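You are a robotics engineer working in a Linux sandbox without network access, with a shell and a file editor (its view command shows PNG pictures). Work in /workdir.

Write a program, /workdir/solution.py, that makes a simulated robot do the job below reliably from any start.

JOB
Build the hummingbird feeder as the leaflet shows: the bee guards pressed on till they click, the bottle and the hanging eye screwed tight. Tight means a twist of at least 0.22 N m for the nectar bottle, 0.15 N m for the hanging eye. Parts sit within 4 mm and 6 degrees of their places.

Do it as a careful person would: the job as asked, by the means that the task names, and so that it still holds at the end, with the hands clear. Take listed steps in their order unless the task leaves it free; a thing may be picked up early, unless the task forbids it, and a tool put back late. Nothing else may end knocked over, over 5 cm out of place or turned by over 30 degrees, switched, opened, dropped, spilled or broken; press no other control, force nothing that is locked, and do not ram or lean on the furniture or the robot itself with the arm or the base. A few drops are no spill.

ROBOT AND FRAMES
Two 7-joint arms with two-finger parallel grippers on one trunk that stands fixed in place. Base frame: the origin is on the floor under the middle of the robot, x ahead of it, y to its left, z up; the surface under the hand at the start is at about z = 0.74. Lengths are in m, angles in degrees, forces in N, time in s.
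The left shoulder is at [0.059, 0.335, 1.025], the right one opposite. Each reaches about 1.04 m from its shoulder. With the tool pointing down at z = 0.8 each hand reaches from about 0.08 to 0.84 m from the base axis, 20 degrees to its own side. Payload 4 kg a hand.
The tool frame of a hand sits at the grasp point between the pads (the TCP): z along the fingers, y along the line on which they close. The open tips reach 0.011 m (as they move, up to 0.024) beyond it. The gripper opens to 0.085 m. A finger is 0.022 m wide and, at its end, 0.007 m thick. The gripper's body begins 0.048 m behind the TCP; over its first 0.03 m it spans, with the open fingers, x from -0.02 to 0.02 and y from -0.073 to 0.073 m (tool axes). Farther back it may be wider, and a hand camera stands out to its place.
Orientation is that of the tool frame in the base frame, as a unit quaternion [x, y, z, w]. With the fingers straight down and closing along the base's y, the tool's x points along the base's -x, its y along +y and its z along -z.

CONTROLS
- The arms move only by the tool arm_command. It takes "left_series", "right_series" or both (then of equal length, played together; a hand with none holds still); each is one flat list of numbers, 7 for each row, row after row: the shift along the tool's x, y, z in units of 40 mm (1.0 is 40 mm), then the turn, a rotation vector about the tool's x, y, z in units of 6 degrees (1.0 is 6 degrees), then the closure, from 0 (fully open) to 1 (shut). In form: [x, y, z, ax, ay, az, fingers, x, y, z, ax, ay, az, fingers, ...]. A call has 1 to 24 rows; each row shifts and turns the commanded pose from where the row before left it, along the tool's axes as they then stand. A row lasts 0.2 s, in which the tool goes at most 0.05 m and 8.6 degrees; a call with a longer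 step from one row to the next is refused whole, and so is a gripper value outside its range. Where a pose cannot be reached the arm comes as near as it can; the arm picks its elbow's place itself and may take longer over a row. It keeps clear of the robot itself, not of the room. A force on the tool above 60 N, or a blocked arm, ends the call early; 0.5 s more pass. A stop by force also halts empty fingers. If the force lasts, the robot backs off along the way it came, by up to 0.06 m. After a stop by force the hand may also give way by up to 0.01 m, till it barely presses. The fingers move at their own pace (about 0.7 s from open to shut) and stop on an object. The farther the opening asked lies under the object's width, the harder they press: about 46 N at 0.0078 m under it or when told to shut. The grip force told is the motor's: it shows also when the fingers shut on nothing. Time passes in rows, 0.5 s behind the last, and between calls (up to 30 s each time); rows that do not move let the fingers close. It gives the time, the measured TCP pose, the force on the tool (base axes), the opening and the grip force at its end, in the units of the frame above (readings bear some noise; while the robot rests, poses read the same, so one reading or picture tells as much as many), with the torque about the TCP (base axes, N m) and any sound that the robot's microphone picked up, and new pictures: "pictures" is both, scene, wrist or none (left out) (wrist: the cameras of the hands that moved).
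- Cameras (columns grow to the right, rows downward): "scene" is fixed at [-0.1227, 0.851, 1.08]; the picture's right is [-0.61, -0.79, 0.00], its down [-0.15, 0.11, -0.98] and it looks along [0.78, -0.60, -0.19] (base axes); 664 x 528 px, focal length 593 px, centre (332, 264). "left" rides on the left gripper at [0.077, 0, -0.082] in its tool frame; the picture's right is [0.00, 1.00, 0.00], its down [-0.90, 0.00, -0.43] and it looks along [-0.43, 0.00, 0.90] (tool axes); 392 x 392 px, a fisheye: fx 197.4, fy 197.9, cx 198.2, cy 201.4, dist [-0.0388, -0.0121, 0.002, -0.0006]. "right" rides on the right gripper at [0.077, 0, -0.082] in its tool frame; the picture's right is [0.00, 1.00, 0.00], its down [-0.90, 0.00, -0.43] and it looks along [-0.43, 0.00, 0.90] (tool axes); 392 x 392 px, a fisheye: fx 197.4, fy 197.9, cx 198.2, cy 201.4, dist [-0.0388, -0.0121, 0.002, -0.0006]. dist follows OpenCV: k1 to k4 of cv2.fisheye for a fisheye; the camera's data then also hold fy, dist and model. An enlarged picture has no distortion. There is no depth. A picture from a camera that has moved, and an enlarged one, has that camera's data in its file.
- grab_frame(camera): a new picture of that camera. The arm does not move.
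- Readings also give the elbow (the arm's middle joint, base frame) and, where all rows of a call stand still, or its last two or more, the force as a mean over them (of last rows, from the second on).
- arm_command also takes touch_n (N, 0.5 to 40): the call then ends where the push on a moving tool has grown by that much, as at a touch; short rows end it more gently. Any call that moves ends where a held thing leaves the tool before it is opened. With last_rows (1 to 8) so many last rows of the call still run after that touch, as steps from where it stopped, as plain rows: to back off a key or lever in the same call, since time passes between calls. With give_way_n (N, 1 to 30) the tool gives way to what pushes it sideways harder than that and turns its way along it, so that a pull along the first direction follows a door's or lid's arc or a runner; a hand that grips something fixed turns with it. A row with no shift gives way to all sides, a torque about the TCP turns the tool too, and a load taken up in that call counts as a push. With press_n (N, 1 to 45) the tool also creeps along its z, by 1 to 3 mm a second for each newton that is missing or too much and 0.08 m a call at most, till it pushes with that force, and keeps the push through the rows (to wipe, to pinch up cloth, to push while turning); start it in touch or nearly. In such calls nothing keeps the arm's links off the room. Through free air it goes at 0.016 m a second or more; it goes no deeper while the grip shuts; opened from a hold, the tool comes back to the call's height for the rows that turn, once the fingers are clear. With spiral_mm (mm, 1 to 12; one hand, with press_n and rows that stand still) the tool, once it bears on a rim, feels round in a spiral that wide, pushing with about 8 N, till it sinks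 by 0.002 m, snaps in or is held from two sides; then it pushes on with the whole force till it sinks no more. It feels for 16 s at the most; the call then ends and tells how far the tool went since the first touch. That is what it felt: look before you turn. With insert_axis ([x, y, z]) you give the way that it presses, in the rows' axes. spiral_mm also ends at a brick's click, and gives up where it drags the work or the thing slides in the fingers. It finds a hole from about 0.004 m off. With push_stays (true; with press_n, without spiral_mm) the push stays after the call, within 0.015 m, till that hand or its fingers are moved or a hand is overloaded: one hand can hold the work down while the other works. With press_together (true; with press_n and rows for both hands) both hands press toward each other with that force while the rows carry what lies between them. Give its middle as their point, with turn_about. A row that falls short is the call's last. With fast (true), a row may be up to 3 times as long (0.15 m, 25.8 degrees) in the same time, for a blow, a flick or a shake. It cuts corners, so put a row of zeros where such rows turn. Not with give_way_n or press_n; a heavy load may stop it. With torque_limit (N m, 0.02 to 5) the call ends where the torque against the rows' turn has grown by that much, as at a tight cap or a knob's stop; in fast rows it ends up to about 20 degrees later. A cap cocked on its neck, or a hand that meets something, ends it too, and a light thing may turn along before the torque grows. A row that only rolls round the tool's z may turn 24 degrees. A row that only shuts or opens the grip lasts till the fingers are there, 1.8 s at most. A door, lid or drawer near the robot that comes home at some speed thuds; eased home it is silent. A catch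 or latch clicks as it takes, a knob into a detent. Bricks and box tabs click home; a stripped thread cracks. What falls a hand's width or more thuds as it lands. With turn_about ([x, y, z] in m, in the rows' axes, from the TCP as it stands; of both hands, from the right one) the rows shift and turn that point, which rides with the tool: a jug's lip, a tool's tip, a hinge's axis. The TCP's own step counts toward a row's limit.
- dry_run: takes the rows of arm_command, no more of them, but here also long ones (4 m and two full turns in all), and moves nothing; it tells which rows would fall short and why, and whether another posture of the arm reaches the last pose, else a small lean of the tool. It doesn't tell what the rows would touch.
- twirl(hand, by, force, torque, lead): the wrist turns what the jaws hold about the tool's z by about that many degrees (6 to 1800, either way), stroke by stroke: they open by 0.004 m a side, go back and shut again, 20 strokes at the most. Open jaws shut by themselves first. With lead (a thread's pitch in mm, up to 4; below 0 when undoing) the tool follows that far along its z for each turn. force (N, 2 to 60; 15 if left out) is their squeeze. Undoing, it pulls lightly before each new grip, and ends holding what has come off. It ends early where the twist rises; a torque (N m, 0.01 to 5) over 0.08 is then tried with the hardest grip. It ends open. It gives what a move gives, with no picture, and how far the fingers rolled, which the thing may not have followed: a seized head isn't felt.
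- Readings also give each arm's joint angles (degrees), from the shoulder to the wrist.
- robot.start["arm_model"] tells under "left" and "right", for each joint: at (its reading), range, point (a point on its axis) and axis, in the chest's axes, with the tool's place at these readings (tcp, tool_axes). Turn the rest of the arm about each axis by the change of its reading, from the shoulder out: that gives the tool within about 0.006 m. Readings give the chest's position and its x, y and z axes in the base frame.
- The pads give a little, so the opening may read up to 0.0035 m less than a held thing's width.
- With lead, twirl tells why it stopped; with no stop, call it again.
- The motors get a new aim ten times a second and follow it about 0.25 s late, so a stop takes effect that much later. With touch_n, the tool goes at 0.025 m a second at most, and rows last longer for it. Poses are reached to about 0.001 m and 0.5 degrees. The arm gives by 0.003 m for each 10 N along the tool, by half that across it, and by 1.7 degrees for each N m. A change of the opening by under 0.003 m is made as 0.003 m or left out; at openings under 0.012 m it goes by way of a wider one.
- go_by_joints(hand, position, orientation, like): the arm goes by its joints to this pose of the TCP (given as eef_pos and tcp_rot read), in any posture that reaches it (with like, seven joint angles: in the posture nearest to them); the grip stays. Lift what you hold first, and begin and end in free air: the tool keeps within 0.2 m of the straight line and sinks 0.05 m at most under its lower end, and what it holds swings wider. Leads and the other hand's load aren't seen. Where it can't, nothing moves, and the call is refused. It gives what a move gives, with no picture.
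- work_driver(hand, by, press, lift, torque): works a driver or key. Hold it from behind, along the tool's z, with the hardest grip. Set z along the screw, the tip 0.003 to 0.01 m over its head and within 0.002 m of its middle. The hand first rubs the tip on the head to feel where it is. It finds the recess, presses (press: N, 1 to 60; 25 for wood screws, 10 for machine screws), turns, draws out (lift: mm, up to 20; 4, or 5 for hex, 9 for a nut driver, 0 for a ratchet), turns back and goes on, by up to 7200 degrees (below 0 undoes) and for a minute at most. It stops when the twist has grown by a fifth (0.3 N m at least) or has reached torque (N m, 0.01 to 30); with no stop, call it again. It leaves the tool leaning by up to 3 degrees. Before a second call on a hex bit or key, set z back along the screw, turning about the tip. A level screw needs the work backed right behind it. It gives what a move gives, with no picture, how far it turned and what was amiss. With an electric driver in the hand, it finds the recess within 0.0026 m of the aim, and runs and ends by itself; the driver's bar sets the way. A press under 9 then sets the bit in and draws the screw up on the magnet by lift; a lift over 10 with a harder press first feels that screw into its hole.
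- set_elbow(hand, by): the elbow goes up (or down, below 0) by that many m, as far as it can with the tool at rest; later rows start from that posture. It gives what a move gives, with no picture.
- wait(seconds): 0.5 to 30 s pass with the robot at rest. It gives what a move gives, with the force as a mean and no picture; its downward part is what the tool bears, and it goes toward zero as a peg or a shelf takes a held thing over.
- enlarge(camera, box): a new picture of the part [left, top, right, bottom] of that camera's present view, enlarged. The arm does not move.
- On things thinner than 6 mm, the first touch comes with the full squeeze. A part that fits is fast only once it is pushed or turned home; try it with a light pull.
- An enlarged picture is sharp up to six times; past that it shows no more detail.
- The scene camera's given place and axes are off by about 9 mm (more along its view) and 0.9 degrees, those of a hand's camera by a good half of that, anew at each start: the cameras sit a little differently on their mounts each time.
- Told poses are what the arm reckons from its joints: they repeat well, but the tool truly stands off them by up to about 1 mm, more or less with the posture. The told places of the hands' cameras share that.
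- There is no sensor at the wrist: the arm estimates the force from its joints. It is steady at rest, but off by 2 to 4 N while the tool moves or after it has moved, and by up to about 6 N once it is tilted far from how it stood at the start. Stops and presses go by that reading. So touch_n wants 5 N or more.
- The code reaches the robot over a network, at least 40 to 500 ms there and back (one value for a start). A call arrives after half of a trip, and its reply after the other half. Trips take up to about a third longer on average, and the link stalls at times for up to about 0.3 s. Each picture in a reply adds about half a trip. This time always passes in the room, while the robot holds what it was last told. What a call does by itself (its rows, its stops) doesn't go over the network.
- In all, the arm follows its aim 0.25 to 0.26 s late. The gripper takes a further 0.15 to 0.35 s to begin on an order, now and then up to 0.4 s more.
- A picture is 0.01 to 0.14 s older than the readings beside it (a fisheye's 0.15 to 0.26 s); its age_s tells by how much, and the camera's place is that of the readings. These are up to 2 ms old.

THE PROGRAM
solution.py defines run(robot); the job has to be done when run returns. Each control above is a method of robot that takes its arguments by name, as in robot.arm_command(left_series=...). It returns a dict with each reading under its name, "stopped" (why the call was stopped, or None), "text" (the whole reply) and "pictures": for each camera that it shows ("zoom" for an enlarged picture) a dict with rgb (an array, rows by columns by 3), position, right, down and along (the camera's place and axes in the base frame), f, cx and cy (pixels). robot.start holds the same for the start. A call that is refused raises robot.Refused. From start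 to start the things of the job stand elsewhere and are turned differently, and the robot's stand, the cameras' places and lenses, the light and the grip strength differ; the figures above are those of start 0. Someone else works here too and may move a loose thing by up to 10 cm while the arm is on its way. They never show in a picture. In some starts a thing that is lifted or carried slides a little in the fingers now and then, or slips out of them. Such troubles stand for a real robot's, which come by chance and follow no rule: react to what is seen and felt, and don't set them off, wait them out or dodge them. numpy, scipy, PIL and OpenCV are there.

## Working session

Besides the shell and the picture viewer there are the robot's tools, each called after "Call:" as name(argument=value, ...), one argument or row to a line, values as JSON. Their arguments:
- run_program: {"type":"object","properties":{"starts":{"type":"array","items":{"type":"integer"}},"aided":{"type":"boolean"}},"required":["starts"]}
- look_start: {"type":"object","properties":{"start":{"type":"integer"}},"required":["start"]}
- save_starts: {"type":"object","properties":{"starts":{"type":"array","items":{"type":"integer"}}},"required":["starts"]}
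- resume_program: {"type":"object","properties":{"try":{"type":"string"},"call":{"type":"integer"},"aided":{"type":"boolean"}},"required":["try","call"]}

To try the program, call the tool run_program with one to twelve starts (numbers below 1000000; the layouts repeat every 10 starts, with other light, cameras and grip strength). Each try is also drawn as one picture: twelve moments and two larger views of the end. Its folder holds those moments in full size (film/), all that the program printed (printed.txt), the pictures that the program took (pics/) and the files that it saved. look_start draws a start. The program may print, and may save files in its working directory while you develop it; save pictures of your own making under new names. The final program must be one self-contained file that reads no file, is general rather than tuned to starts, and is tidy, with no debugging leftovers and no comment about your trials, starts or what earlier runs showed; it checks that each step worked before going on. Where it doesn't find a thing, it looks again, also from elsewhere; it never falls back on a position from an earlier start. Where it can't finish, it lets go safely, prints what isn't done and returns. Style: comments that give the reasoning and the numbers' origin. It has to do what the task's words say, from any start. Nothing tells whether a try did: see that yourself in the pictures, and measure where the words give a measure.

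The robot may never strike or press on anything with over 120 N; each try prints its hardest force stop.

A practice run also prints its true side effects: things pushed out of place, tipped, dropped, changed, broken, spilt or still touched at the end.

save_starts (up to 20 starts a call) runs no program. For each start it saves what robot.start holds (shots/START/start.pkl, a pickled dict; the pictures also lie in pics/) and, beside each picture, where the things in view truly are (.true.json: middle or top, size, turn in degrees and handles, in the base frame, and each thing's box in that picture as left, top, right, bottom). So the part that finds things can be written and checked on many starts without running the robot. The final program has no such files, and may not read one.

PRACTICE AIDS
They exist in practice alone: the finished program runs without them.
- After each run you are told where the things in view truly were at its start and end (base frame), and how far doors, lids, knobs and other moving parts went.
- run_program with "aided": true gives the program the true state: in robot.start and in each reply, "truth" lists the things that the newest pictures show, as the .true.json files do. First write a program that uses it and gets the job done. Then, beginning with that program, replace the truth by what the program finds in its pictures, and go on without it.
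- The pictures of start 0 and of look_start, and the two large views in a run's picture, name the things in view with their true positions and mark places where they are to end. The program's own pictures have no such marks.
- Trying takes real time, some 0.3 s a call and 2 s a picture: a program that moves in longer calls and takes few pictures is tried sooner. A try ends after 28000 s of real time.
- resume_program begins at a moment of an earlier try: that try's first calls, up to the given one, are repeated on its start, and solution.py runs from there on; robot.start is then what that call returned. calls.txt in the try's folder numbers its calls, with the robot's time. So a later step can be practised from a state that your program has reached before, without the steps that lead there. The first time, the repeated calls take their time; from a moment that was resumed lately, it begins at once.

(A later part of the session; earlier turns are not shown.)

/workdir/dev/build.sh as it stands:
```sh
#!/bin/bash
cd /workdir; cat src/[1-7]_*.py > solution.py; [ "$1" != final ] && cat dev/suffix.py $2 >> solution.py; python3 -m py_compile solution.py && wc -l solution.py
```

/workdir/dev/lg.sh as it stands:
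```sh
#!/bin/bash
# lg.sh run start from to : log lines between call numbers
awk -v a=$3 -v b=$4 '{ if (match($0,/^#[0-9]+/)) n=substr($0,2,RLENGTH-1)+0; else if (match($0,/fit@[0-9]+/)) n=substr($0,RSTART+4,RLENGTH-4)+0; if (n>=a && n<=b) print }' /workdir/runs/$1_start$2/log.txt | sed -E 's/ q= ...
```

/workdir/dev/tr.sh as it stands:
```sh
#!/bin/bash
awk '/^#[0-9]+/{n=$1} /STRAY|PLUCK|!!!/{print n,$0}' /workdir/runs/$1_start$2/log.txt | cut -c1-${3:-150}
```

```bash
cd /workdir; dev/tr.sh 040 208 170; dev/tr.sh 040 192 170
```

```text
#130 !!! [167] flower: CHAOS [0.509, 0.069, 0.747] tilt 180
#172 !!! [232] flower: CHAOS [0.561, 0.424, 0.776] tilt 65
#276 !!! [363] flower: the flower is not where it was seen
#367 !!! [496] bee guard: CHAOS [0.541, 0.203, 0.748] tilt 180
#409 !!! [550] bee guard: CHAOS [0.584, 0.513, 0.748] tilt 90
#502 !!! [680] bee guard: the bee guard is not where it was seen
#539 !!! [741] bee guard: CHAOS [0.561, 0.276, 0.748] tilt 89
#577 !!! [795] bee guard: CHAOS [0.59, 0.448, 0.747] tilt 0
#597 !!! [823] bee guard: CHAOS [0.588, 0.251, 0.748] tilt 142
#659 !!! [906] bee guard: CHAOS [0.581, 0.492, 0.748] tilt 180
#716 !!! [989] bee guard: the bee guard is not where it was seen
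#778    PLUCK None
#795 !!! [1076] bee guard: the feeder was in the way
#823 !!! [1117] bee guard: the bee guard is not where it was seen
#895 !!! [1217] bee guard: stopped in row 6 (left hand): the held thing left the tool; the commanded pose is now the measured one
#948 !!! [1284] STOP: guards are on
#948 !!! BUG Traceback (most recent call last):
#143 !!! [193] flower: CHAOS [0.543, 0.343, 0.747] tilt 180
#224 !!! [308] flower: CHAOS [0.613, 0.095, 0.747] tilt 0
#239 !!! [327] flower: the fingers missed the flower
#349 !!! [451] flower: stopped in row 17 (left hand): the held thing left the tool; the commanded pose is now the measured one
#455 !!! [596] bee guard: CHAOS [0.611, 0.018, 0.748] tilt 90
#492 !!! [650] bee guard: CHAOS [0.622, 0.096, 0.747] tilt 0
#512 !!! [679] bee guard: CHAOS [0.613, -0.001, 0.748] tilt 88
#560 !!! [747] bee guard: CHAOS [0.56, 0.191, 0.748] tilt 90
#641 !!! [865] bee guard: CHAOS [0.611, -0.082, 0.747] tilt 0
#715 !!! [954] STOP: guards are on
#715 !!! BUG Traceback (most recent call last):
```

```bash
cd /workdir; export OMP_NUM_THREADS=1 OPENBLAS_NUM_THREADS=1; dev/lg.sh 040 208 690 826 130 | grep -v "GO\|glide\|grab_frame\|enlarge" | head -70
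```

```text
#690 [952] set_down>feel l n=5 p=591.8,503.7,766.0 yaw=100 tilt=-38.1 F=-0.8,0.8,-0.8 Tz=0.06 w=15.1 gf=32 TOUCH 
#691 [952] set_down>let_go>relax l n=1 p=591.9,503.6,766.0 yaw=100 tilt=-38.1 F=-0.4,0.9,-0.9 Tz=0.05 w=15.1 gf=32  
#692 [954] set_down>let_go>grip l n=1 p=591.9,503.6,766.0 yaw=100 tilt=-38.1 F=-0.2,0.8,-1.1 Tz=0.03 w=29.6 gf=0  
   plan l bee guard at 595,485,748 style=(-30, 0, 1) side=100 cost=5.71 -> table 599,509,748
   fit@696 identify GUARD s=0.24 n=192 c=599.2,469.1,747.5 lean=0 yaw=0.0 moved=4.2,-15.8,0.0 TRUE d=-1.8,14.1,-0.5 z=0.748 tilt=8
   fit@696 identify GUARD s=0.31 n=188 c=600.0,465.0,747.6 lean=90 yaw=96.0 moved=13.3,-27.5,0.0 TRUE d=-1.0,10.0,-0.4 z=0.748 til
   fit@696  GUARD s=0.48 n=186 c=600.6,462.7,747.6 lean=90 yaw=91.4 moved=-0.1,-2.3,0.0 TRUE d=-0.4,7.7,-0.4 z=0.748 tilt=88 dyaw=
   fit@696  GUARD s=0.33 n=182 c=600.2,461.6,747.6 lean=90 yaw=-173.6 moved=6.8,4.9,0.0 TRUE d=-0.8,6.6,-0.4 z=0.748 tilt=88 dyaw=
   fit@696  GUARD s=0.33 n=186 c=600.7,460.5,747.6 lean=90 yaw=-85.1 moved=-0.7,10.5,0.0 TRUE d=-0.3,5.5,-0.4 z=0.748 tilt=88 dyaw
   fit@696  GUARD s=0.43 n=182 c=600.8,461.7,747.6 lean=90 yaw=6.4 moved=-7.5,3.4,0.0 TRUE d=-0.2,6.7,-0.4 z=0.748 tilt=88 dyaw=17
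   fit@696 identify GUARD s=0.24 n=192 c=599.4,465.7,747.5 lean=180 yaw=178.4 moved=4.4,-19.2,0.0 TRUE d=-1.6,10.7,-0.5 z=0.748 ti
   fit@696 identify GUARD s=0.45 n=186 c=601.2,463.7,747.7 lean=155 yaw=-117.1 moved=8.0,-24.2,0.0 TRUE d=0.2,8.7,-0.3 z=0.748 til
   plan l bee guard at 601,463,748 style=(57, 0, 1) side=-89 cost=3.28 -> table 625,365,745
   fit@701 identify GUARD s=0.60 n=166 c=601.7,453.6,747.5 lean=0 yaw=0.0 moved=1.1,-9.1,0.0 TRUE d=0.7,-1.4,-0.5 z=0.748 tilt=88 
   fit@701 identify GUARD s=0.82 n=178 c=601.2,455.1,747.6 lean=90 yaw=103.5 moved=9.9,-14.9,0.0 TRUE d=0.2,0.1,-0.4 z=0.748 tilt=
   fit@701  GUARD s=0.81 n=178 c=601.2,455.0,747.6 lean=90 yaw=103.5 moved=0.0,-0.0,0.0 TRUE d=0.2,0.0,-0.4 z=0.748 tilt=88 dyaw=-
   fit@701  GUARD s=0.68 n=176 c=601.5,453.0,747.6 lean=90 yaw=-164.5 moved=5.8,7.2,0.0 TRUE d=0.5,-2.0,-0.4 z=0.748 tilt=88 dyaw=
   fit@701  GUARD s=0.66 n=178 c=602.0,452.6,747.6 lean=90 yaw=-75.6 moved=-2.8,12.1,0.0 TRUE d=1.0,-2.4,-0.4 z=0.748 tilt=88 dyaw
   fit@701  GUARD s=0.64 n=176 c=602.3,453.3,747.6 lean=90 yaw=15.3 moved=-7.9,3.5,0.0 TRUE d=1.3,-1.7,-0.4 z=0.748 tilt=88 dyaw=2
   plan l bee guard at 601,455,748 style=(57, 0, 1) side=-76 cost=4.12 -> table 625,365,745
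   fit@705 identify GUARD s=0.49 n=168 c=602.5,453.8,747.5 lean=0 yaw=0.0 moved=1.2,-1.2,0.0 TRUE d=1.5,-1.2,-0.5 z=0.748 tilt=88 
   fit@705 identify GUARD s=0.79 n=184 c=601.4,455.2,747.6 lean=90 yaw=103.5 moved=9.4,-7.2,0.0 TRUE d=0.4,0.2,-0.4 z=0.748 tilt=8
   fit@705  GUARD s=0.81 n=184 c=601.4,455.2,747.6 lean=90 yaw=103.3 moved=-0.0,0.0,0.0 TRUE d=0.4,0.2,-0.4 z=0.748 tilt=88 dyaw=-
   fit@705  GUARD s=0.60 n=180 c=601.8,453.3,747.6 lean=90 yaw=-164.7 moved=5.9,7.4,0.0 TRUE d=0.8,-1.7,-0.4 z=0.748 tilt=88 dyaw=
   fit@705  GUARD s=0.63 n=182 c=602.3,452.9,747.6 lean=90 yaw=-75.0 moved=-2.8,12.3,0.0 TRUE d=1.3,-2.1,-0.4 z=0.748 tilt=88 dyaw
   fit@705  GUARD s=0.57 n=182 c=602.8,453.6,747.6 lean=90 yaw=13.6 moved=-7.6,3.9,0.0 TRUE d=1.8,-1.4,-0.4 z=0.748 tilt=88 dyaw=2
   plan l bee guard at 601,455,748 style=(57, 0, 1) side=-77 cost=2.83 -> table 625,365,745
#706 [972] take>pick_up>close>feel l n=13 p=599.2,468.2,762.8 yaw=-77 tilt=56.9 F=0.5,1.0,-1.9 Tz=0.09 w=29.6 gf=0  
#707 [973] take>pick_up>close>grip l n=1 p=599.0,468.1,762.9 yaw=-77 tilt=56.9 F=0.4,0.8,-1.4 Tz=0.02 w=15.6 gf=33  
#711 [982] set_down>feel l n=5 p=628.3,380.6,766.4 yaw=80 tilt=-33.0 F=0.6,-1.2,-1.3 Tz=0.01 w=15.6 gf=33 TOUCH 
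#712 [983] set_down>let_go>relax l n=1 p=628.3,380.6,766.4 yaw=80 tilt=-33.0 F=0.8,-1.2,-1.5 Tz=-0.01 w=15.6 gf=33  
#713 [984] set_down>let_go>grip l n=1 p=629.0,380.3,766.5 yaw=80 tilt=-33.0 F=0.4,-1.0,-1.7 Tz=0.07 w=29.6 gf=0  
   plan l bee guard at 602,452,747 style=(28, 0, 1) side=15 cost=3.87 -> seat 646,206,784
!!! [989] bee guard: the bee guard is not where it was seen
#720 [994] recover>recover>overlook>grip l n=1 p=567.6,465.2,932.5 yaw=-28 tilt=25.0 F=-1.5,-0.2,-1.7 Tz=0.01 w=85.3 gf=0  
#725 [1000] recover>recover>review>overlook>grip l n=1 p=668.0,-70.9,917.1 yaw=-79 tilt=45.2 F=-0.5,0.4,-2.5 Tz=0.11 w=85.3 gf=0  
#730 [1004] recover>recover>review>overlook>grip l n=1 p=665.9,39.7,939.3 yaw=-26 tilt=44.9 F=-1.3,0.9,-0.2 Tz=0.07 w=85.3 gf=0  
#735 [1008] recover>recover>review>overlook>grip l n=1 p=514.4,-99.2,919.4 yaw=-43 tilt=44.7 F=-1.1,0.4,-1.4 Tz=-0.01 w=85.3 gf=0 
#740 [1013] recover>recover>review>overlook>grip l n=1 p=555.7,256.2,939.2 yaw=-9 tilt=25.0 F=-1.2,0.2,-0.3 Tz=0.01 w=85.3 gf=0  
   fit@741 locate RING s=0.94 n=620 c=687.7,188.2,754.5 lean=0 yaw=-59.1 moved=0.2,0.5,0.0 TRUE d=0.7,0.2,-0.5 z=0.755 tilt=0 dyaw
#746 [1018] recover>recover>review>overlook>grip l n=1 p=601.6,387.5,940.2 yaw=-37 tilt=25.1 F=-1.0,-0.4,-1.5 Tz=0.09 w=85.3 gf=0 
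   fit@747 locate RING s=0.93 n=234 c=689.5,187.2,754.5 lean=0 yaw=-59.0 moved=1.8,-1.0,0.0 fish TRUE d=2.5,-0.8,-0.5 z=0.755 tilt
   PARTS 16 eye(690,-167/105) bot(752,-4/90) moa(584,-165) gua(587,251) gua(628,368)
=== fit_guard after call 749 at 1018 s
   plan l bee guard at 628,368,747 style=(28, 0, 1) side=15 cost=0.84 -> seat 648,206,784
   fit@753 identify GUARD s=0.92 n=166 c=627.0,368.1,747.5 lean=0 yaw=0.0 moved=-0.6,-0.1,0.0 TRUE d=0.0,0.1,0.5 z=0.747 tilt=0 dy
   plan l bee guard at 627,368,747 style=(28, 0, 1) side=15 cost=0.25 -> seat 648,206,784
#754 [1027] take>pick_up>close>feel l n=13 p=622.8,366.5,769.4 yaw=15 tilt=27.9 F=-1.4,-0.3,-0.7 Tz=0.12 w=29.6 gf=0  
#755 [1029] take>pick_up>close>grip l n=1 p=622.6,366.6,769.2 yaw=15 tilt=27.9 F=-1.5,-0.4,-0.5 Tz=0.10 w=15.1 gf=33  
   fit@758 locate RING s=0.98 n=336 c=687.9,188.9,754.5 lean=0 yaw=-58.9 moved=-1.5,1.7,0.0 fish TRUE d=0.9,0.9,-0.5 z=0.755 tilt=
   fit@759 line_up GUARD s=0.65 n=222 c=627.4,206.7,810.2 lean=0 yaw=-17.7 moved=0.3,0.3,0.0 TRUE d=0.4,0.7,0.2 z=0.81 tilt=0 dyaw
   fit@760 line_up POST s=0.97 n=83 c=645.0,206.9,793.4 lean=0 yaw=12.2 moved=-1.0,-0.5,0.0
#764 [1038] insert>feel l n=7 p=640.3,207.2,815.2 yaw=-3 tilt=28.1 F=-1.4,-0.5,0.2 Tz=0.13 w=15.1 gf=32 TOUCH 
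#765 [1038] press>push l n=1 p=641.5,206.6,814.9 yaw=-2 tilt=28.9 F=-4.9,1.1,14.4 Tz=0.10 w=15.1 gf=33  
#766 [1039] press>push l n=1 p=641.8,206.3,814.7 yaw=-2 tilt=29.2 F=-5.2,-0.1,19.4 Tz=0.10 w=15.1 gf=33  
#767 [1040] press>push l n=1 p=642.0,206.3,814.2 yaw=-2 tilt=29.6 F=-4.2,-0.9,23.0 Tz=0.02 w=15.1 gf=33  ['heard: snap']
#768 [1041] press>relax l n=1 p=641.5,206.2,813.2 yaw=-2 tilt=29.4 F=-1.7,-0.3,-1.1 Tz=-0.02 w=15.1 gf=33  
#769 [1043] let_go>relax l n=1 p=641.8,206.3,813.2 yaw=-2 tilt=29.4 F=-0.6,-0.3,0.6 Tz=-0.03 w=15.1 gf=33  
#770 [1045] let_go>grip l n=1 p=641.3,206.4,813.2 yaw=-2 tilt=29.4 F=-1.5,-0.7,-0.5 Tz=0.11 w=24.4 gf=0  
=== fit_guard after call 771 at 1046 s
   plan l bee guard at 587,251,747 style=(10, 0, 0) side=-30 cost=1.35 -> seat 711,149,784
   fit@775 identify GUARD s=0.68 n=184 c=588.2,250.2,747.5 lean=0 yaw=0.0 moved=1.0,-0.8,0.0 TRUE d=0.2,-0.8,-0.5 z=0.748 tilt=142
   fit@775 identify GUARD s=0.78 n=194 c=587.6,250.2,747.6 lean=90 yaw=-104.3 moved=9.7,6.4,0.0 TRUE d=-0.4,-0.8,-0.4 z=0.748 tilt
   fit@775  GUARD s=0.77 n=194 c=587.7,250.1,747.6 lean=90 yaw=-103.9 moved=-0.0,-0.0,0.0 TRUE d=-0.3,-0.9,-0.4 z=0.748 tilt=142 d
   fit@775  GUARD s=0.65 n=198 c=589.9,251.5,747.6 lean=90 yaw=-11.1 moved=-7.0,-4.5,0.0 TRUE d=1.9,0.5,-0.4 z=0.748 tilt=142 dyaw
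   fit@775  GUARD s=0.57 n=194 c=587.8,250.7,747.6 lean=90 yaw=74.2 moved=-3.8,-14.0,0.0 TRUE d=-0.2,-0.3,-0.4 z=0.748 tilt=142 dy
   fit@775  GUARD s=0.63 n=196 c=587.4,250.6,747.6 lean=90 yaw=170.3 moved=5.3,-8.1,0.0 TRUE d=-0.6,-0.4,-0.4 z=0.748 tilt=142 dya
   fit@775 identify GUARD s=0.64 n=188 c=589.3,249.7,747.5 lean=180 yaw=-176.8 moved=2.1,-1.4,0.0 TRUE d=1.3,-1.3,-0.5 z=0.748 til
   fit@775 identify GUARD s=0.84 n=190 c=588.1,251.5,747.7 lean=155 yaw=28.6 moved=6.7,1.9,0.0 TRUE d=0.1,0.5,-0.3 z=0.748 tilt=14
#778 [1054] overlook>grip l n=1 p=555.2,255.6,940.0 yaw=-9 tilt=25.1 F=-1.1,-0.6,-2.2 Tz=0.04 w=85.3 gf=0  
```

```bash
cd /workdir; dev/build.sh final; awk 'length>120' solution.py | wc -l; mkdir -p bak/src_041; cp src/* bak/src_041/; cp solution.py bak/solution_041.py
```

```text
2421 solution.py
0
```

Call:
run_program(
  starts=[210,211,212,213,214,215,216,217,218,219],
)

```text
start 210: the program ran to its end; ended at 975 s after 643 calls; force stops 0; side effects: none; picture: runs/041_start210/film.png
truly, at the start (base frame, m): feeder base middle [0.72, 0.257, 0.767], turned 91.0 degrees; perch ring middle [0.74, 0.492, 0.747], turned -136.0 degrees; gasket middle [0.534, 0.274, 0.743], turned 100.0 degrees; feeder flower middle [0.585, 0.01, 0.747], turned 26.0 degrees; feeder flower middle [0.715, -0.046, 0.747], turned 58.0 degrees; feeder flower middle [0.66, -0.252, 0.747], turned 138.0 degrees; feeder flower middle [0.551, -0.096, 0.747], turned 89.0 degrees; feeder flower middle [0.691, -0.178, 0.747], turned -15.0 degrees; ant moat middle [0.706, 0.077, 0.75], turned -106.0 degrees; bee guard middle [0.521, -0.144, 0.747], turned -50.0 degrees; bee guard middle [0.511, 0.224, 0.747], turned 60.0 degrees; bee guard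 middle [0.817, -0.052, 0.747], turned 140.0 degrees; bee guard middle [0.763, -0.11, 0.747], turned 180.0 degrees; bee guard middle [0.497, 0.055, 0.747], turned -147.0 degrees; nectar bottle middle [0.58, 0.196, 0.769], turned -86.0 degrees; hanging eye middle [0.636, -0.055, 0.748], turned -54.0 degrees
truly, at the end (base frame, m): feeder base middle [0.699, 0.25, 0.767], turned 23.0 degrees; perch ring middle [0.698, 0.25, 0.755], turned 96.0 degrees; feeder flower middle [0.717, 0.208, 0.777], turned -49.0 degrees; feeder flower middle [0.66, 0.273, 0.777], turned 23.0 degrees; feeder flower middle [0.664, 0.22, 0.777], turned 167.0 degrees; feeder flower middle [0.709, 0.295, 0.777], turned 23.0 degrees; feeder flower middle [0.745, 0.254, 0.777], turned -121.0 degrees; ant moat middle [0.7, 0.251, 0.901], turned -173.0 degrees; bee guard middle [0.717, 0.208, 0.792], turned -117.0 degrees; bee guard middle [0.66, 0.274, 0.792], turned 7.0 degrees; bee guard middle [0.665, 0.22, 0.792], turned 75.0 degrees; bee guard middle [0.71, 0.295, 0.792], turned 128.0 degrees; bee guard middle [0.745, 0.254, 0.792], turned 145.0 degrees; nectar bottle middle [0.699, 0.25, 0.848], turned -28.0 degrees; hanging eye middle [0.699, 0.25, 0.933], turned -19.0 degrees
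flower: the flower is not where it was seen
The feeder is built.

start 211: the program ran to its end; ended at 977 s after 711 calls; force stops 0; side effects: none; picture: runs/041_start211/film.png
truly, at the start (base frame, m): feeder base middle [0.626, 0.237, 0.767], turned -2.0 degrees; perch ring middle [0.686, 0.498, 0.747], turned 41.0 degrees; gasket middle [0.59, 0.118, 0.743], turned -75.0 degrees; feeder flower middle [0.703, 0.107, 0.747], turned -171.0 degrees; feeder flower middle [0.547, -0.004, 0.747], turned -20.0 degrees; feeder flower middle [0.615, -0.274, 0.747], turned 170.0 degrees; feeder flower middle [0.709, -0.27, 0.747], turned -161.0 degrees; feeder flower middle [0.563, -0.123, 0.747], turned 166.0 degrees; ant moat middle [0.703, -0.202, 0.75], turned -178.0 degrees; bee guard middle [0.641, -0.226, 0.747], turned -74.0 degrees; bee guard middle [0.723, -0.077, 0.747], turned 175.0 degrees; bee guard middle [0.813, 0.177, 0.747], turned -59.0 degrees; bee guard middle [0.716, -0.138, 0.747], turned 88.0 degrees; bee guard middle [0.761, -0.083, 0.747], turned -113.0 degrees; nectar bottle middle [0.843, 0.015, 0.769], turned -118.0 degrees; hanging eye middle [0.611, 0.003, 0.748], turned 84.0 degrees
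truly, at the end (base frame, m): feeder base middle [0.639, 0.23, 0.767], turned -68.0 degrees; perch ring middle [0.637, 0.23, 0.755], turned -139.0 degrees; gasket middle [0.639, 0.229, 0.773], turned 141.0 degrees; feeder flower middle [0.642, 0.184, 0.777], turned 149.0 degrees; feeder flower middle [0.662, 0.27, 0.777], turned -139.0 degrees; feeder flower middle [0.596, 0.212, 0.777], turned -140.0 degrees; feeder flower middle [0.683, 0.22, 0.777], turned 77.0 degrees; feeder flower middle [0.608, 0.265, 0.777], turned 149.0 degrees; ant moat middle [0.638, 0.231, 0.901], turned 172.0 degrees; bee guard middle [0.596, 0.213, 0.792], turned -101.0 degrees; bee guard middle [0.683, 0.219, 0.792], turned 89.0 degrees; bee guard middle [0.642, 0.184, 0.792], turned -145.0 degrees; bee guard middle [0.609, 0.265, 0.792], turned 34.0 degrees; bee guard middle [0.663, 0.269, 0.792], turned 176.0 degrees; nectar bottle middle [0.639, 0.23, 0.848], turned 106.0 degrees; hanging eye middle [0.638, 0.23, 0.933], turned -23.0 degrees
perch ring: its spokes are not in line with the posts
nectar bottle: stopped in row 12 (left hand): the held thing left the tool; the commanded pose is now the measured one
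hanging eye: stopped in row 8 (left hand): the held thing left the tool; the commanded pose is now the measured one
The feeder is built.

start 212: the program ran to its end; ended at 912 s after 655 calls; force stops 0; side effects: none; picture: runs/041_start212/film.png
truly, at the start (base frame, m): feeder base middle [0.749, 0.257, 0.767], turned 78.0 degrees; perch ring middle [0.663, 0.594, 0.747], turned -72.0 degrees; gasket middle [0.531, 0.283, 0.743], turned 111.0 degrees; feeder flower middle [0.618, -0.018, 0.747], turned -31.0 degrees; feeder flower middle [0.668, 0.135, 0.747], turned -19.0 degrees; feeder flower middle [0.54, -0.031, 0.747], turned -40.0 degrees; feeder flower middle [0.892, 0.005, 0.747], turned -42.0 degrees; feeder flower middle [0.672, -0.077, 0.747], turned 163.0 degrees; ant moat middle [0.73, -0.224, 0.75], turned -21.0 degrees; bee guard middle [0.503, 0.147, 0.747], turned 48.0 degrees; bee guard middle [0.541, 0.144, 0.747], turned -100.0 degrees; bee guard middle [0.726, -0.067, 0.747], turned -117.0 degrees; bee guard middle [0.792, 0.054, 0.747], turned 92.0 degrees; bee guard middle [0.583, -0.212, 0.747], turned -7.0 degrees; nectar bottle middle [0.607, 0.267, 0.769], turned -86.0 degrees; hanging eye middle [0.637, -0.259, 0.748], turned 25.0 degrees
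truly, at the end (base frame, m): feeder base middle [0.709, 0.26, 0.767], turned 12.0 degrees; perch ring middle [0.71, 0.259, 0.755], turned -130.0 degrees; gasket middle [0.709, 0.26, 0.773], turned 131.0 degrees; feeder flower middle [0.728, 0.302, 0.777], turned -59.0 degrees; feeder flower middle [0.67, 0.237, 0.777], turned -59.0 degrees; feeder flower middle [0.675, 0.29, 0.777], turned -60.0 degrees; feeder flower middle [0.755, 0.256, 0.777], turned 155.0 degrees; feeder flower middle [0.719, 0.215, 0.777], turned 157.0 degrees; ant moat middle [0.709, 0.26, 0.901], turned -55.0 degrees; bee guard middle [0.67, 0.237, 0.792], turned -19.0 degrees; bee guard middle [0.719, 0.215, 0.792], turned -179.0 degrees; bee guard middle [0.728, 0.302, 0.792], turned -180.0 degrees; bee guard middle [0.755, 0.255, 0.792], turned 14.0 degrees; bee guard middle [0.675, 0.291, 0.792], turned -40.0 degrees; nectar bottle middle [0.709, 0.26, 0.848], turned 150.0 degrees; hanging eye middle [0.709, 0.26, 0.933], turned 30.0 degrees
flower: the fingers missed the flower
hanging eye: stopped in row 5 (right hand): the held thing left the tool; the commanded pose is now the measured one
hanging eye: stopped in row 4 (right hand): the held thing left the tool; the commanded pose is now the measured one
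The feeder is built.

start 213: the program ran to its end; ended at 1796 s after 1840 calls; force stops 0; side effects: hf moat on the floor; picture: runs/041_start213/film.png
truly, at the start (base frame, m): feeder base middle [0.748, 0.214, 0.767], turned 87.0 degrees; perch ring middle [0.608, 0.479, 0.747], turned 81.0 degrees; gasket middle [0.595, 0.206, 0.743], turned 160.0 degrees; feeder flower middle [0.562, 0.268, 0.747], turned -116.0 degrees; feeder flower middle [0.739, -0.105, 0.747], turned 84.0 degrees; feeder flower middle [0.635, 0.1, 0.747], turned 102.0 degrees; feeder flower middle [0.518, -0.289, 0.747], turned -133.0 degrees; feeder flower middle [0.795, -0.204, 0.747], turned -172.0 degrees; ant moat middle [0.562, 0.09, 0.75], turned -48.0 degrees; bee guard middle [0.476, 0.326, 0.747], turned -58.0 degrees; bee guard middle [0.529, -0.105, 0.747], turned 63.0 degrees; bee guard middle [0.729, -0.156, 0.747], turned 90.0 degrees; bee guard middle [0.604, -0.186, 0.747], turned 173.0 degrees; bee guard middle [0.6, -0.254, 0.747], turned 95.0 degrees; nectar bottle middle [0.769, 0.032, 0.769], turned 71.0 degrees; hanging eye middle [0.672, -0.126, 0.748], turned 82.0 degrees
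truly, at the end (base frame, m): feeder base middle [0.678, 0.109, 0.767], turned 18.0 degrees; perch ring middle [0.677, 0.11, 0.755], turned 91.0 degrees; ant moat middle [0.241, 0.133, 0.01], turned -30.0 degrees; hanging eye middle [0.672, -0.126, 0.748], turned 82.0 degrees
perch ring: the fingers missed the gasket
perch ring: the feeder has been moved up to other parts
flower: it has slid in the fingers
ant moat: stopped in row 11 (left hand): the held thing left the tool; the commanded pose is now the measured one
ant moat: no ant moat is to be seen
ant moat: no ant moat is to be seen
ant moat: no ant moat is to be seen
ant moat: no ant moat is to be seen
ant moat: no ant moat is to be seen
ant moat: no ant moat is to be seen
ant moat: no ant moat is to be seen
ant moat: no ant moat is to be seen
ant moat: no ant moat is to be seen
ant moat: no ant moat is to be seen
ant moat: no ant moat is to be seen
ant moat: no ant moat is to be seen
ant moat: no ant moat is to be seen
ant moat: no ant moat is to be seen
ant moat: no ant moat is to be seen
Not done: ant moat, hanging eye

start 214: the program ran to its end; ended at 776 s after 598 calls; force stops 0; side effects: none; picture: runs/041_start214/film.png
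truly, at the start (base frame, m): feeder base middle [0.756, 0.242, 0.767], turned 43.0 degrees; perch ring middle [0.704, 0.548, 0.747], turned -25.0 degrees; gasket middle [0.503, 0.443, 0.743], turned 20.0 degrees; feeder flower middle [0.518, -0.117, 0.747], turned -110.0 degrees; feeder flower middle [0.535, 0.248, 0.747], turned -134.0 degrees; feeder flower middle [0.746, 0.083, 0.747], turned -112.0 degrees; feeder flower middle [0.609, 0.059, 0.747], turned 142.0 degrees; feeder flower middle [0.689, 0.009, 0.747], turned 64.0 degrees; ant moat middle [0.652, -0.075, 0.75], turned -63.0 degrees; bee guard middle [0.596, 0.227, 0.747], turned 136.0 degrees; bee guard middle [0.688, 0.078, 0.747], turned 162.0 degrees; bee guard middle [0.719, -0.069, 0.747], turned 5.0 degrees; bee guard middle [0.865, -0.049, 0.747], turned -87.0 degrees; bee guard middle [0.787, -0.055, 0.747], turned 29.0 degrees; nectar bottle middle [0.484, 0.154, 0.769], turned 6.0 degrees; hanging eye middle [0.545, 0.025, 0.748], turned 69.0 degrees
truly, at the end (base frame, m): feeder base middle [0.709, 0.239, 0.767], turned -16.0 degrees; perch ring middle [0.708, 0.24, 0.755], turned -88.0 degrees; gasket middle [0.709, 0.239, 0.773], turned 37.0 degrees; feeder flower middle [0.663, 0.237, 0.777], turned -89.0 degrees; feeder flower middle [0.745, 0.267, 0.777], turned 128.0 degrees; feeder flower middle [0.747, 0.213, 0.777], turned -88.0 degrees; feeder flower middle [0.697, 0.195, 0.777], turned 57.0 degrees; feeder flower middle [0.693, 0.282, 0.777], turned -15.0 degrees; ant moat middle [0.709, 0.24, 0.901], turned -97.0 degrees; bee guard middle [0.747, 0.213, 0.792], turned 134.0 degrees; bee guard middle [0.745, 0.267, 0.792], turned 129.0 degrees; bee guard middle [0.693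, 0.282, 0.792], turned -29.0 degrees; bee guard middle [0.697, 0.195, 0.792], turned -122.0 degrees; bee guard middle [0.663, 0.237, 0.792], turned 0.0 degrees; nectar bottle middle [0.709, 0.239, 0.848], turned -115.0 degrees; hanging eye middle [0.709, 0.239, 0.933], turned 81.0 degrees
The feeder is built.

start 215: the program ran to its end; ended at 835 s after 662 calls; force stops 0; side effects: none; picture: runs/041_start215/film.png
truly, at the start (base frame, m): feeder base middle [0.686, 0.282, 0.767], turned -66.0 degrees; perch ring middle [0.702, 0.534, 0.747], turned -28.0 degrees; gasket middle [0.533, 0.35, 0.743], turned -172.0 degrees; feeder flower middle [0.537, 0.187, 0.747], turned -174.0 degrees; feeder flower middle [0.505, 0.28, 0.747], turned 6.0 degrees; feeder flower middle [0.569, -0.253, 0.747], turned -72.0 degrees; feeder flower middle [0.684, -0.283, 0.747], turned -26.0 degrees; feeder flower middle [0.574, 0.073, 0.747], turned -89.0 degrees; ant moat middle [0.543, -0.153, 0.75], turned 108.0 degrees; bee guard middle [0.798, 0.122, 0.747], turned 131.0 degrees; bee guard middle [0.601, -0.093, 0.747], turned 39.0 degrees; bee guard middle [0.674, -0.015, 0.747], turned 41.0 degrees; bee guard middle [0.725, -0.126, 0.747], turned 147.0 degrees; bee guard middle [0.508, -0.299, 0.747], turned -51.0 degrees; nectar bottle middle [0.693, 0.093, 0.769], turned -33.0 degrees; hanging eye middle [0.831, -0.112, 0.748], turned 10.0 degrees
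truly, at the end (base frame, m): feeder base middle [0.708, 0.272, 0.767], turned -139.0 degrees; perch ring middle [0.706, 0.273, 0.755], turned -67.0 degrees; gasket middle [0.707, 0.272, 0.773], turned 116.0 degrees; feeder flower middle [0.665, 0.254, 0.777], turned 77.0 degrees; feeder flower middle [0.711, 0.227, 0.777], turned -67.0 degrees; feeder flower middle [0.752, 0.262, 0.777], turned -68.0 degrees; feeder flower middle [0.677, 0.306, 0.777], turned -140.0 degrees; ant moat middle [0.707, 0.273, 0.901], turned 111.0 degrees; bee guard middle [0.665, 0.254, 0.792], turned 108.0 degrees; bee guard middle [0.752, 0.261, 0.792], turned -84.0 degrees; bee guard middle [0.678, 0.307, 0.792], turned -64.0 degrees; nectar bottle middle [0.708, 0.272, 0.848], turned 20.0 degrees; hanging eye middle [0.707, 0.272, 0.933], turned 53.0 degrees
flower: stopped in row 11 (left hand): the held thing left the tool; the commanded pose is now the measured one
hanging eye: stopped in row 5 (right hand): the held thing left the tool; the commanded pose is now the measured one
hanging eye: stopped in row 20 (right hand): the held thing left the tool; the commanded pose is now the measured one
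The feeder is built.

start 216: the program ran to its end; ended at 832 s after 609 calls; force stops 0; side effects: none; picture: runs/041_start216/film.png
truly, at the start (base frame, m): feeder base middle [0.672, 0.134, 0.767], turned 6.0 degrees; perch ring middle [0.702, 0.499, 0.747], turned 91.0 degrees; gasket middle [0.546, 0.281, 0.743], turned 102.0 degrees; feeder flower middle [0.532, -0.21, 0.747], turned 173.0 degrees; feeder flower middle [0.627, -0.385, 0.747], turned -6.0 degrees; feeder flower middle [0.769, -0.172, 0.747], turned -109.0 degrees; feeder flower middle [0.553, -0.312, 0.747], turned 106.0 degrees; feeder flower middle [0.933, -0.194, 0.747], turned -164.0 degrees; ant moat middle [0.537, 0.053, 0.75], turned -64.0 degrees; bee guard middle [0.705, -0.228, 0.747], turned -26.0 degrees; bee guard middle [0.561, -0.136, 0.747], turned -78.0 degrees; bee guard middle [0.693, 0.021, 0.747], turned -164.0 degrees; bee guard middle [0.657, -0.014, 0.747], turned -151.0 degrees; bee guard middle [0.658, -0.233, 0.747], turned 136.0 degrees; nectar bottle middle [0.528, -0.04, 0.769], turned -174.0 degrees; hanging eye middle [0.751, -0.073, 0.748], turned 42.0 degrees
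truly, at the end (base frame, m): feeder base middle [0.684, 0.132, 0.767], turned -58.0 degrees; perch ring middle [0.684, 0.131, 0.755], turned -58.0 degrees; gasket middle [0.684, 0.132, 0.773], turned -81.0 degrees; feeder flower middle [0.701, 0.175, 0.777], turned 159.0 degrees; feeder flower middle [0.73, 0.129, 0.777], turned 13.0 degrees; feeder flower middle [0.649, 0.161, 0.777], turned -130.0 degrees; feeder flower middle [0.695, 0.088, 0.777], turned 86.0 degrees; feeder flower middle [0.646, 0.107, 0.777], turned -130.0 degrees; ant moat middle [0.684, 0.133, 0.901], turned -127.0 degrees; bee guard middle [0.645, 0.107, 0.792], turned -79.0 degrees; bee guard middle [0.701, 0.174, 0.792], turned -153.0 degrees; bee guard middle [0.695, 0.087, 0.792], turned 121.0 degrees; bee guard middle [0.73, 0.129, 0.792], turned 137.0 degrees; bee guard middle [0.649, 0.161, 0.792], turned 76.0 degrees; nectar bottle middle [0.684, 0.132, 0.848], turned 29.0 degrees; hanging eye middle [0.684, 0.132, 0.933], turned 60.0 degrees
The feeder is built.

start 217: the program ran to its end; ended at 856 s after 642 calls; force stops 0; side effects: none; picture: runs/041_start217/film.png
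truly, at the start (base frame, m): feeder base middle [0.749, 0.142, 0.767], turned 24.0 degrees; perch ring middle [0.686, 0.417, 0.747], turned -15.0 degrees; gasket middle [0.57, 0.147, 0.743], turned -119.0 degrees; feeder flower middle [0.602, 0.064, 0.747], turned 132.0 degrees; feeder flower middle [0.53, 0.071, 0.747], turned 110.0 degrees; feeder flower middle [0.823, -0.001, 0.747], turned -113.0 degrees; feeder flower middle [0.65, -0.276, 0.747], turned -7.0 degrees; feeder flower middle [0.591, -0.18, 0.747], turned -66.0 degrees; ant moat middle [0.659, -0.1, 0.75], turned 74.0 degrees; bee guard middle [0.595, 0.244, 0.747], turned -83.0 degrees; bee guard middle [0.581, -0.033, 0.747], turned 135.0 degrees; bee guard middle [0.546, -0.077, 0.747], turned -171.0 degrees; bee guard middle [0.72, -0.078, 0.747], turned 132.0 degrees; bee guard middle [0.656, -0.201, 0.747], turned -143.0 degrees; nectar bottle middle [0.764, -0.29, 0.769], turned 107.0 degrees; hanging eye middle [0.718, -0.001, 0.748], turned 26.0 degrees
truly, at the end (base frame, m): feeder base middle [0.683, 0.147, 0.767], turned -50.0 degrees; perch ring middle [0.684, 0.148, 0.755], turned -120.0 degrees; gasket middle [0.683, 0.148, 0.773], turned -143.0 degrees; feeder flower middle [0.7, 0.105, 0.777], turned 96.0 degrees; feeder flower middle [0.644, 0.171, 0.777], turned 95.0 degrees; feeder flower middle [0.729, 0.151, 0.777], turned 95.0 degrees; feeder flower middle [0.648, 0.118, 0.777], turned 24.0 degrees; feeder flower middle [0.694, 0.192, 0.777], turned -121.0 degrees; ant moat middle [0.684, 0.147, 0.901], turned 6.0 degrees; bee guard middle [0.7, 0.105, 0.792], turned -149.0 degrees; bee guard middle [0.729, 0.151, 0.792], turned 68.0 degrees; bee guard middle [0.694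, 0.192, 0.792], turned 151.0 degrees; bee guard middle [0.644, 0.171, 0.792], turned 58.0 degrees; bee guard middle [0.648, 0.118, 0.792], turned 165.0 degrees; nectar bottle middle [0.683, 0.147, 0.848], turned 66.0 degrees; hanging eye middle [0.683, 0.147, 0.933], turned 47.0 degrees
hanging eye: stopped in row 23 (left hand): the held thing left the tool; the commanded pose is now the measured one
The feeder is built.

start 218: the program ran to its end; ended at 901 s after 637 calls; force stops 0; side effects: none; picture: runs/041_start218/film.png
truly, at the start (base frame, m): feeder base middle [0.714, 0.18, 0.767], turned -113.0 degrees; perch ring middle [0.716, 0.415, 0.747], turned -4.0 degrees; gasket middle [0.554, 0.389, 0.743], turned 96.0 degrees; feeder flower middle [0.762, -0.165, 0.747], turned 100.0 degrees; feeder flower middle [0.568, 0.052, 0.747], turned 164.0 degrees; feeder flower middle [0.541, 0.12, 0.747], turned 1.0 degrees; feeder flower middle [0.875, -0.25, 0.747], turned -42.0 degrees; feeder flower middle [0.654, -0.413, 0.747], turned -107.0 degrees; ant moat middle [0.583, -0.165, 0.75], turned 41.0 degrees; bee guard middle [0.717, -0.246, 0.747], turned -147.0 degrees; bee guard middle [0.637, -0.261, 0.747], turned 65.0 degrees; bee guard middle [0.814, -0.325, 0.747], turned 173.0 degrees; bee guard middle [0.505, -0.21, 0.747], turned 69.0 degrees; bee guard middle [0.56, -0.297, 0.747], turned 92.0 degrees; nectar bottle middle [0.751, -0.004, 0.769], turned -42.0 degrees; hanging eye middle [0.689, -0.167, 0.748], turned -79.0 degrees
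truly, at the end (base frame, m): feeder base middle [0.691, 0.181, 0.767], turned -177.0 degrees; perch ring middle [0.692, 0.182, 0.755], turned -103.0 degrees; feeder flower middle [0.647, 0.194, 0.777], turned -33.0 degrees; feeder flower middle [0.719, 0.146, 0.777], turned -176.0 degrees; feeder flower middle [0.688, 0.228, 0.777], turned -106.0 degrees; feeder flower middle [0.665, 0.143, 0.777], turned -33.0 degrees; feeder flower middle [0.734, 0.198, 0.777], turned -178.0 degrees; ant moat middle [0.691, 0.182, 0.901], turned 34.0 degrees; bee guard middle [0.647, 0.194, 0.792], turned 170.0 degrees; bee guard middle [0.689, 0.227, 0.792], turned 14.0 degrees; bee guard middle [0.666, 0.143, 0.792], turned 121.0 degrees; bee guard middle [0.72, 0.145, 0.792], turned 47.0 degrees; bee guard middle [0.734, 0.198, 0.792], turned 87.0 degrees; nectar bottle middle [0.691, 0.181, 0.848], turned -17.0 degrees; hanging eye middle [0.691, 0.182, 0.933], turned -108.0 degrees
nectar bottle: the left hand fell short
The feeder is built.

start 219: the program ran to its end; ended at 774 s after 607 calls; force stops 0; side effects: none; picture: runs/041_start219/film.png
truly, at the start (base frame, m): feeder base middle [0.69, 0.2, 0.767], turned -90.0 degrees; perch ring middle [0.743, 0.448, 0.747], turned 51.0 degrees; gasket middle [0.53, 0.447, 0.743], turned -104.0 degrees; feeder flower middle [0.522, 0.115, 0.747], turned -104.0 degrees; feeder flower middle [0.57, -0.306, 0.747], turned 89.0 degrees; feeder flower middle [0.848, -0.001, 0.747], turned -114.0 degrees; feeder flower middle [0.693, -0.205, 0.747], turned -10.0 degrees; feeder flower middle [0.566, -0.074, 0.747], turned 84.0 degrees; ant moat middle [0.528, 0.202, 0.75], turned 23.0 degrees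; bee guard middle [0.663, -0.094, 0.747], turned 50.0 degrees; bee guard middle [0.826, 0.151, 0.747], turned -96.0 degrees; bee guard middle [0.589, 0.047, 0.747], turned 92.0 degrees; bee guard middle [0.566, 0.087, 0.747], turned -174.0 degrees; bee guard middle [0.576, 0.002, 0.747], turned -103.0 degrees; nectar bottle middle [0.726, 0.041, 0.769], turned 20.0 degrees; hanging eye middle [0.506, -0.038, 0.748], turned 137.0 degrees
truly, at the end (base frame, m): feeder base middle [0.706, 0.19, 0.767], turned -155.0 degrees; perch ring middle [0.705, 0.19, 0.755], turned -11.0 degrees; gasket middle [0.707, 0.191, 0.773], turned 76.0 degrees; feeder flower middle [0.686, 0.232, 0.777], turned -154.0 degrees; feeder flower middle [0.746, 0.168, 0.777], turned 133.0 degrees; feeder flower middle [0.66, 0.184, 0.777], turned -83.0 degrees; feeder flower middle [0.739, 0.222, 0.777], turned -83.0 degrees; feeder flower middle [0.698, 0.145, 0.777], turned -11.0 degrees; ant moat middle [0.706, 0.19, 0.901], turned -34.0 degrees; bee guard middle [0.697, 0.145, 0.792], turned -51.0 degrees; bee guard middle [0.687, 0.232, 0.792], turned 176.0 degrees; bee guard middle [0.746, 0.168, 0.792], turned -10.0 degrees; bee guard middle [0.661, 0.185, 0.792], turned 101.0 degrees; bee guard middle [0.74, 0.222, 0.792], turned -159.0 degrees; nectar bottle middle [0.706, 0.19, 0.848], turned -32.0 degrees; hanging eye middle [0.706, 0.19, 0.933], turned 69.0 degrees
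bee guard: the fingers missed the bee guard
The feeder is built.
```

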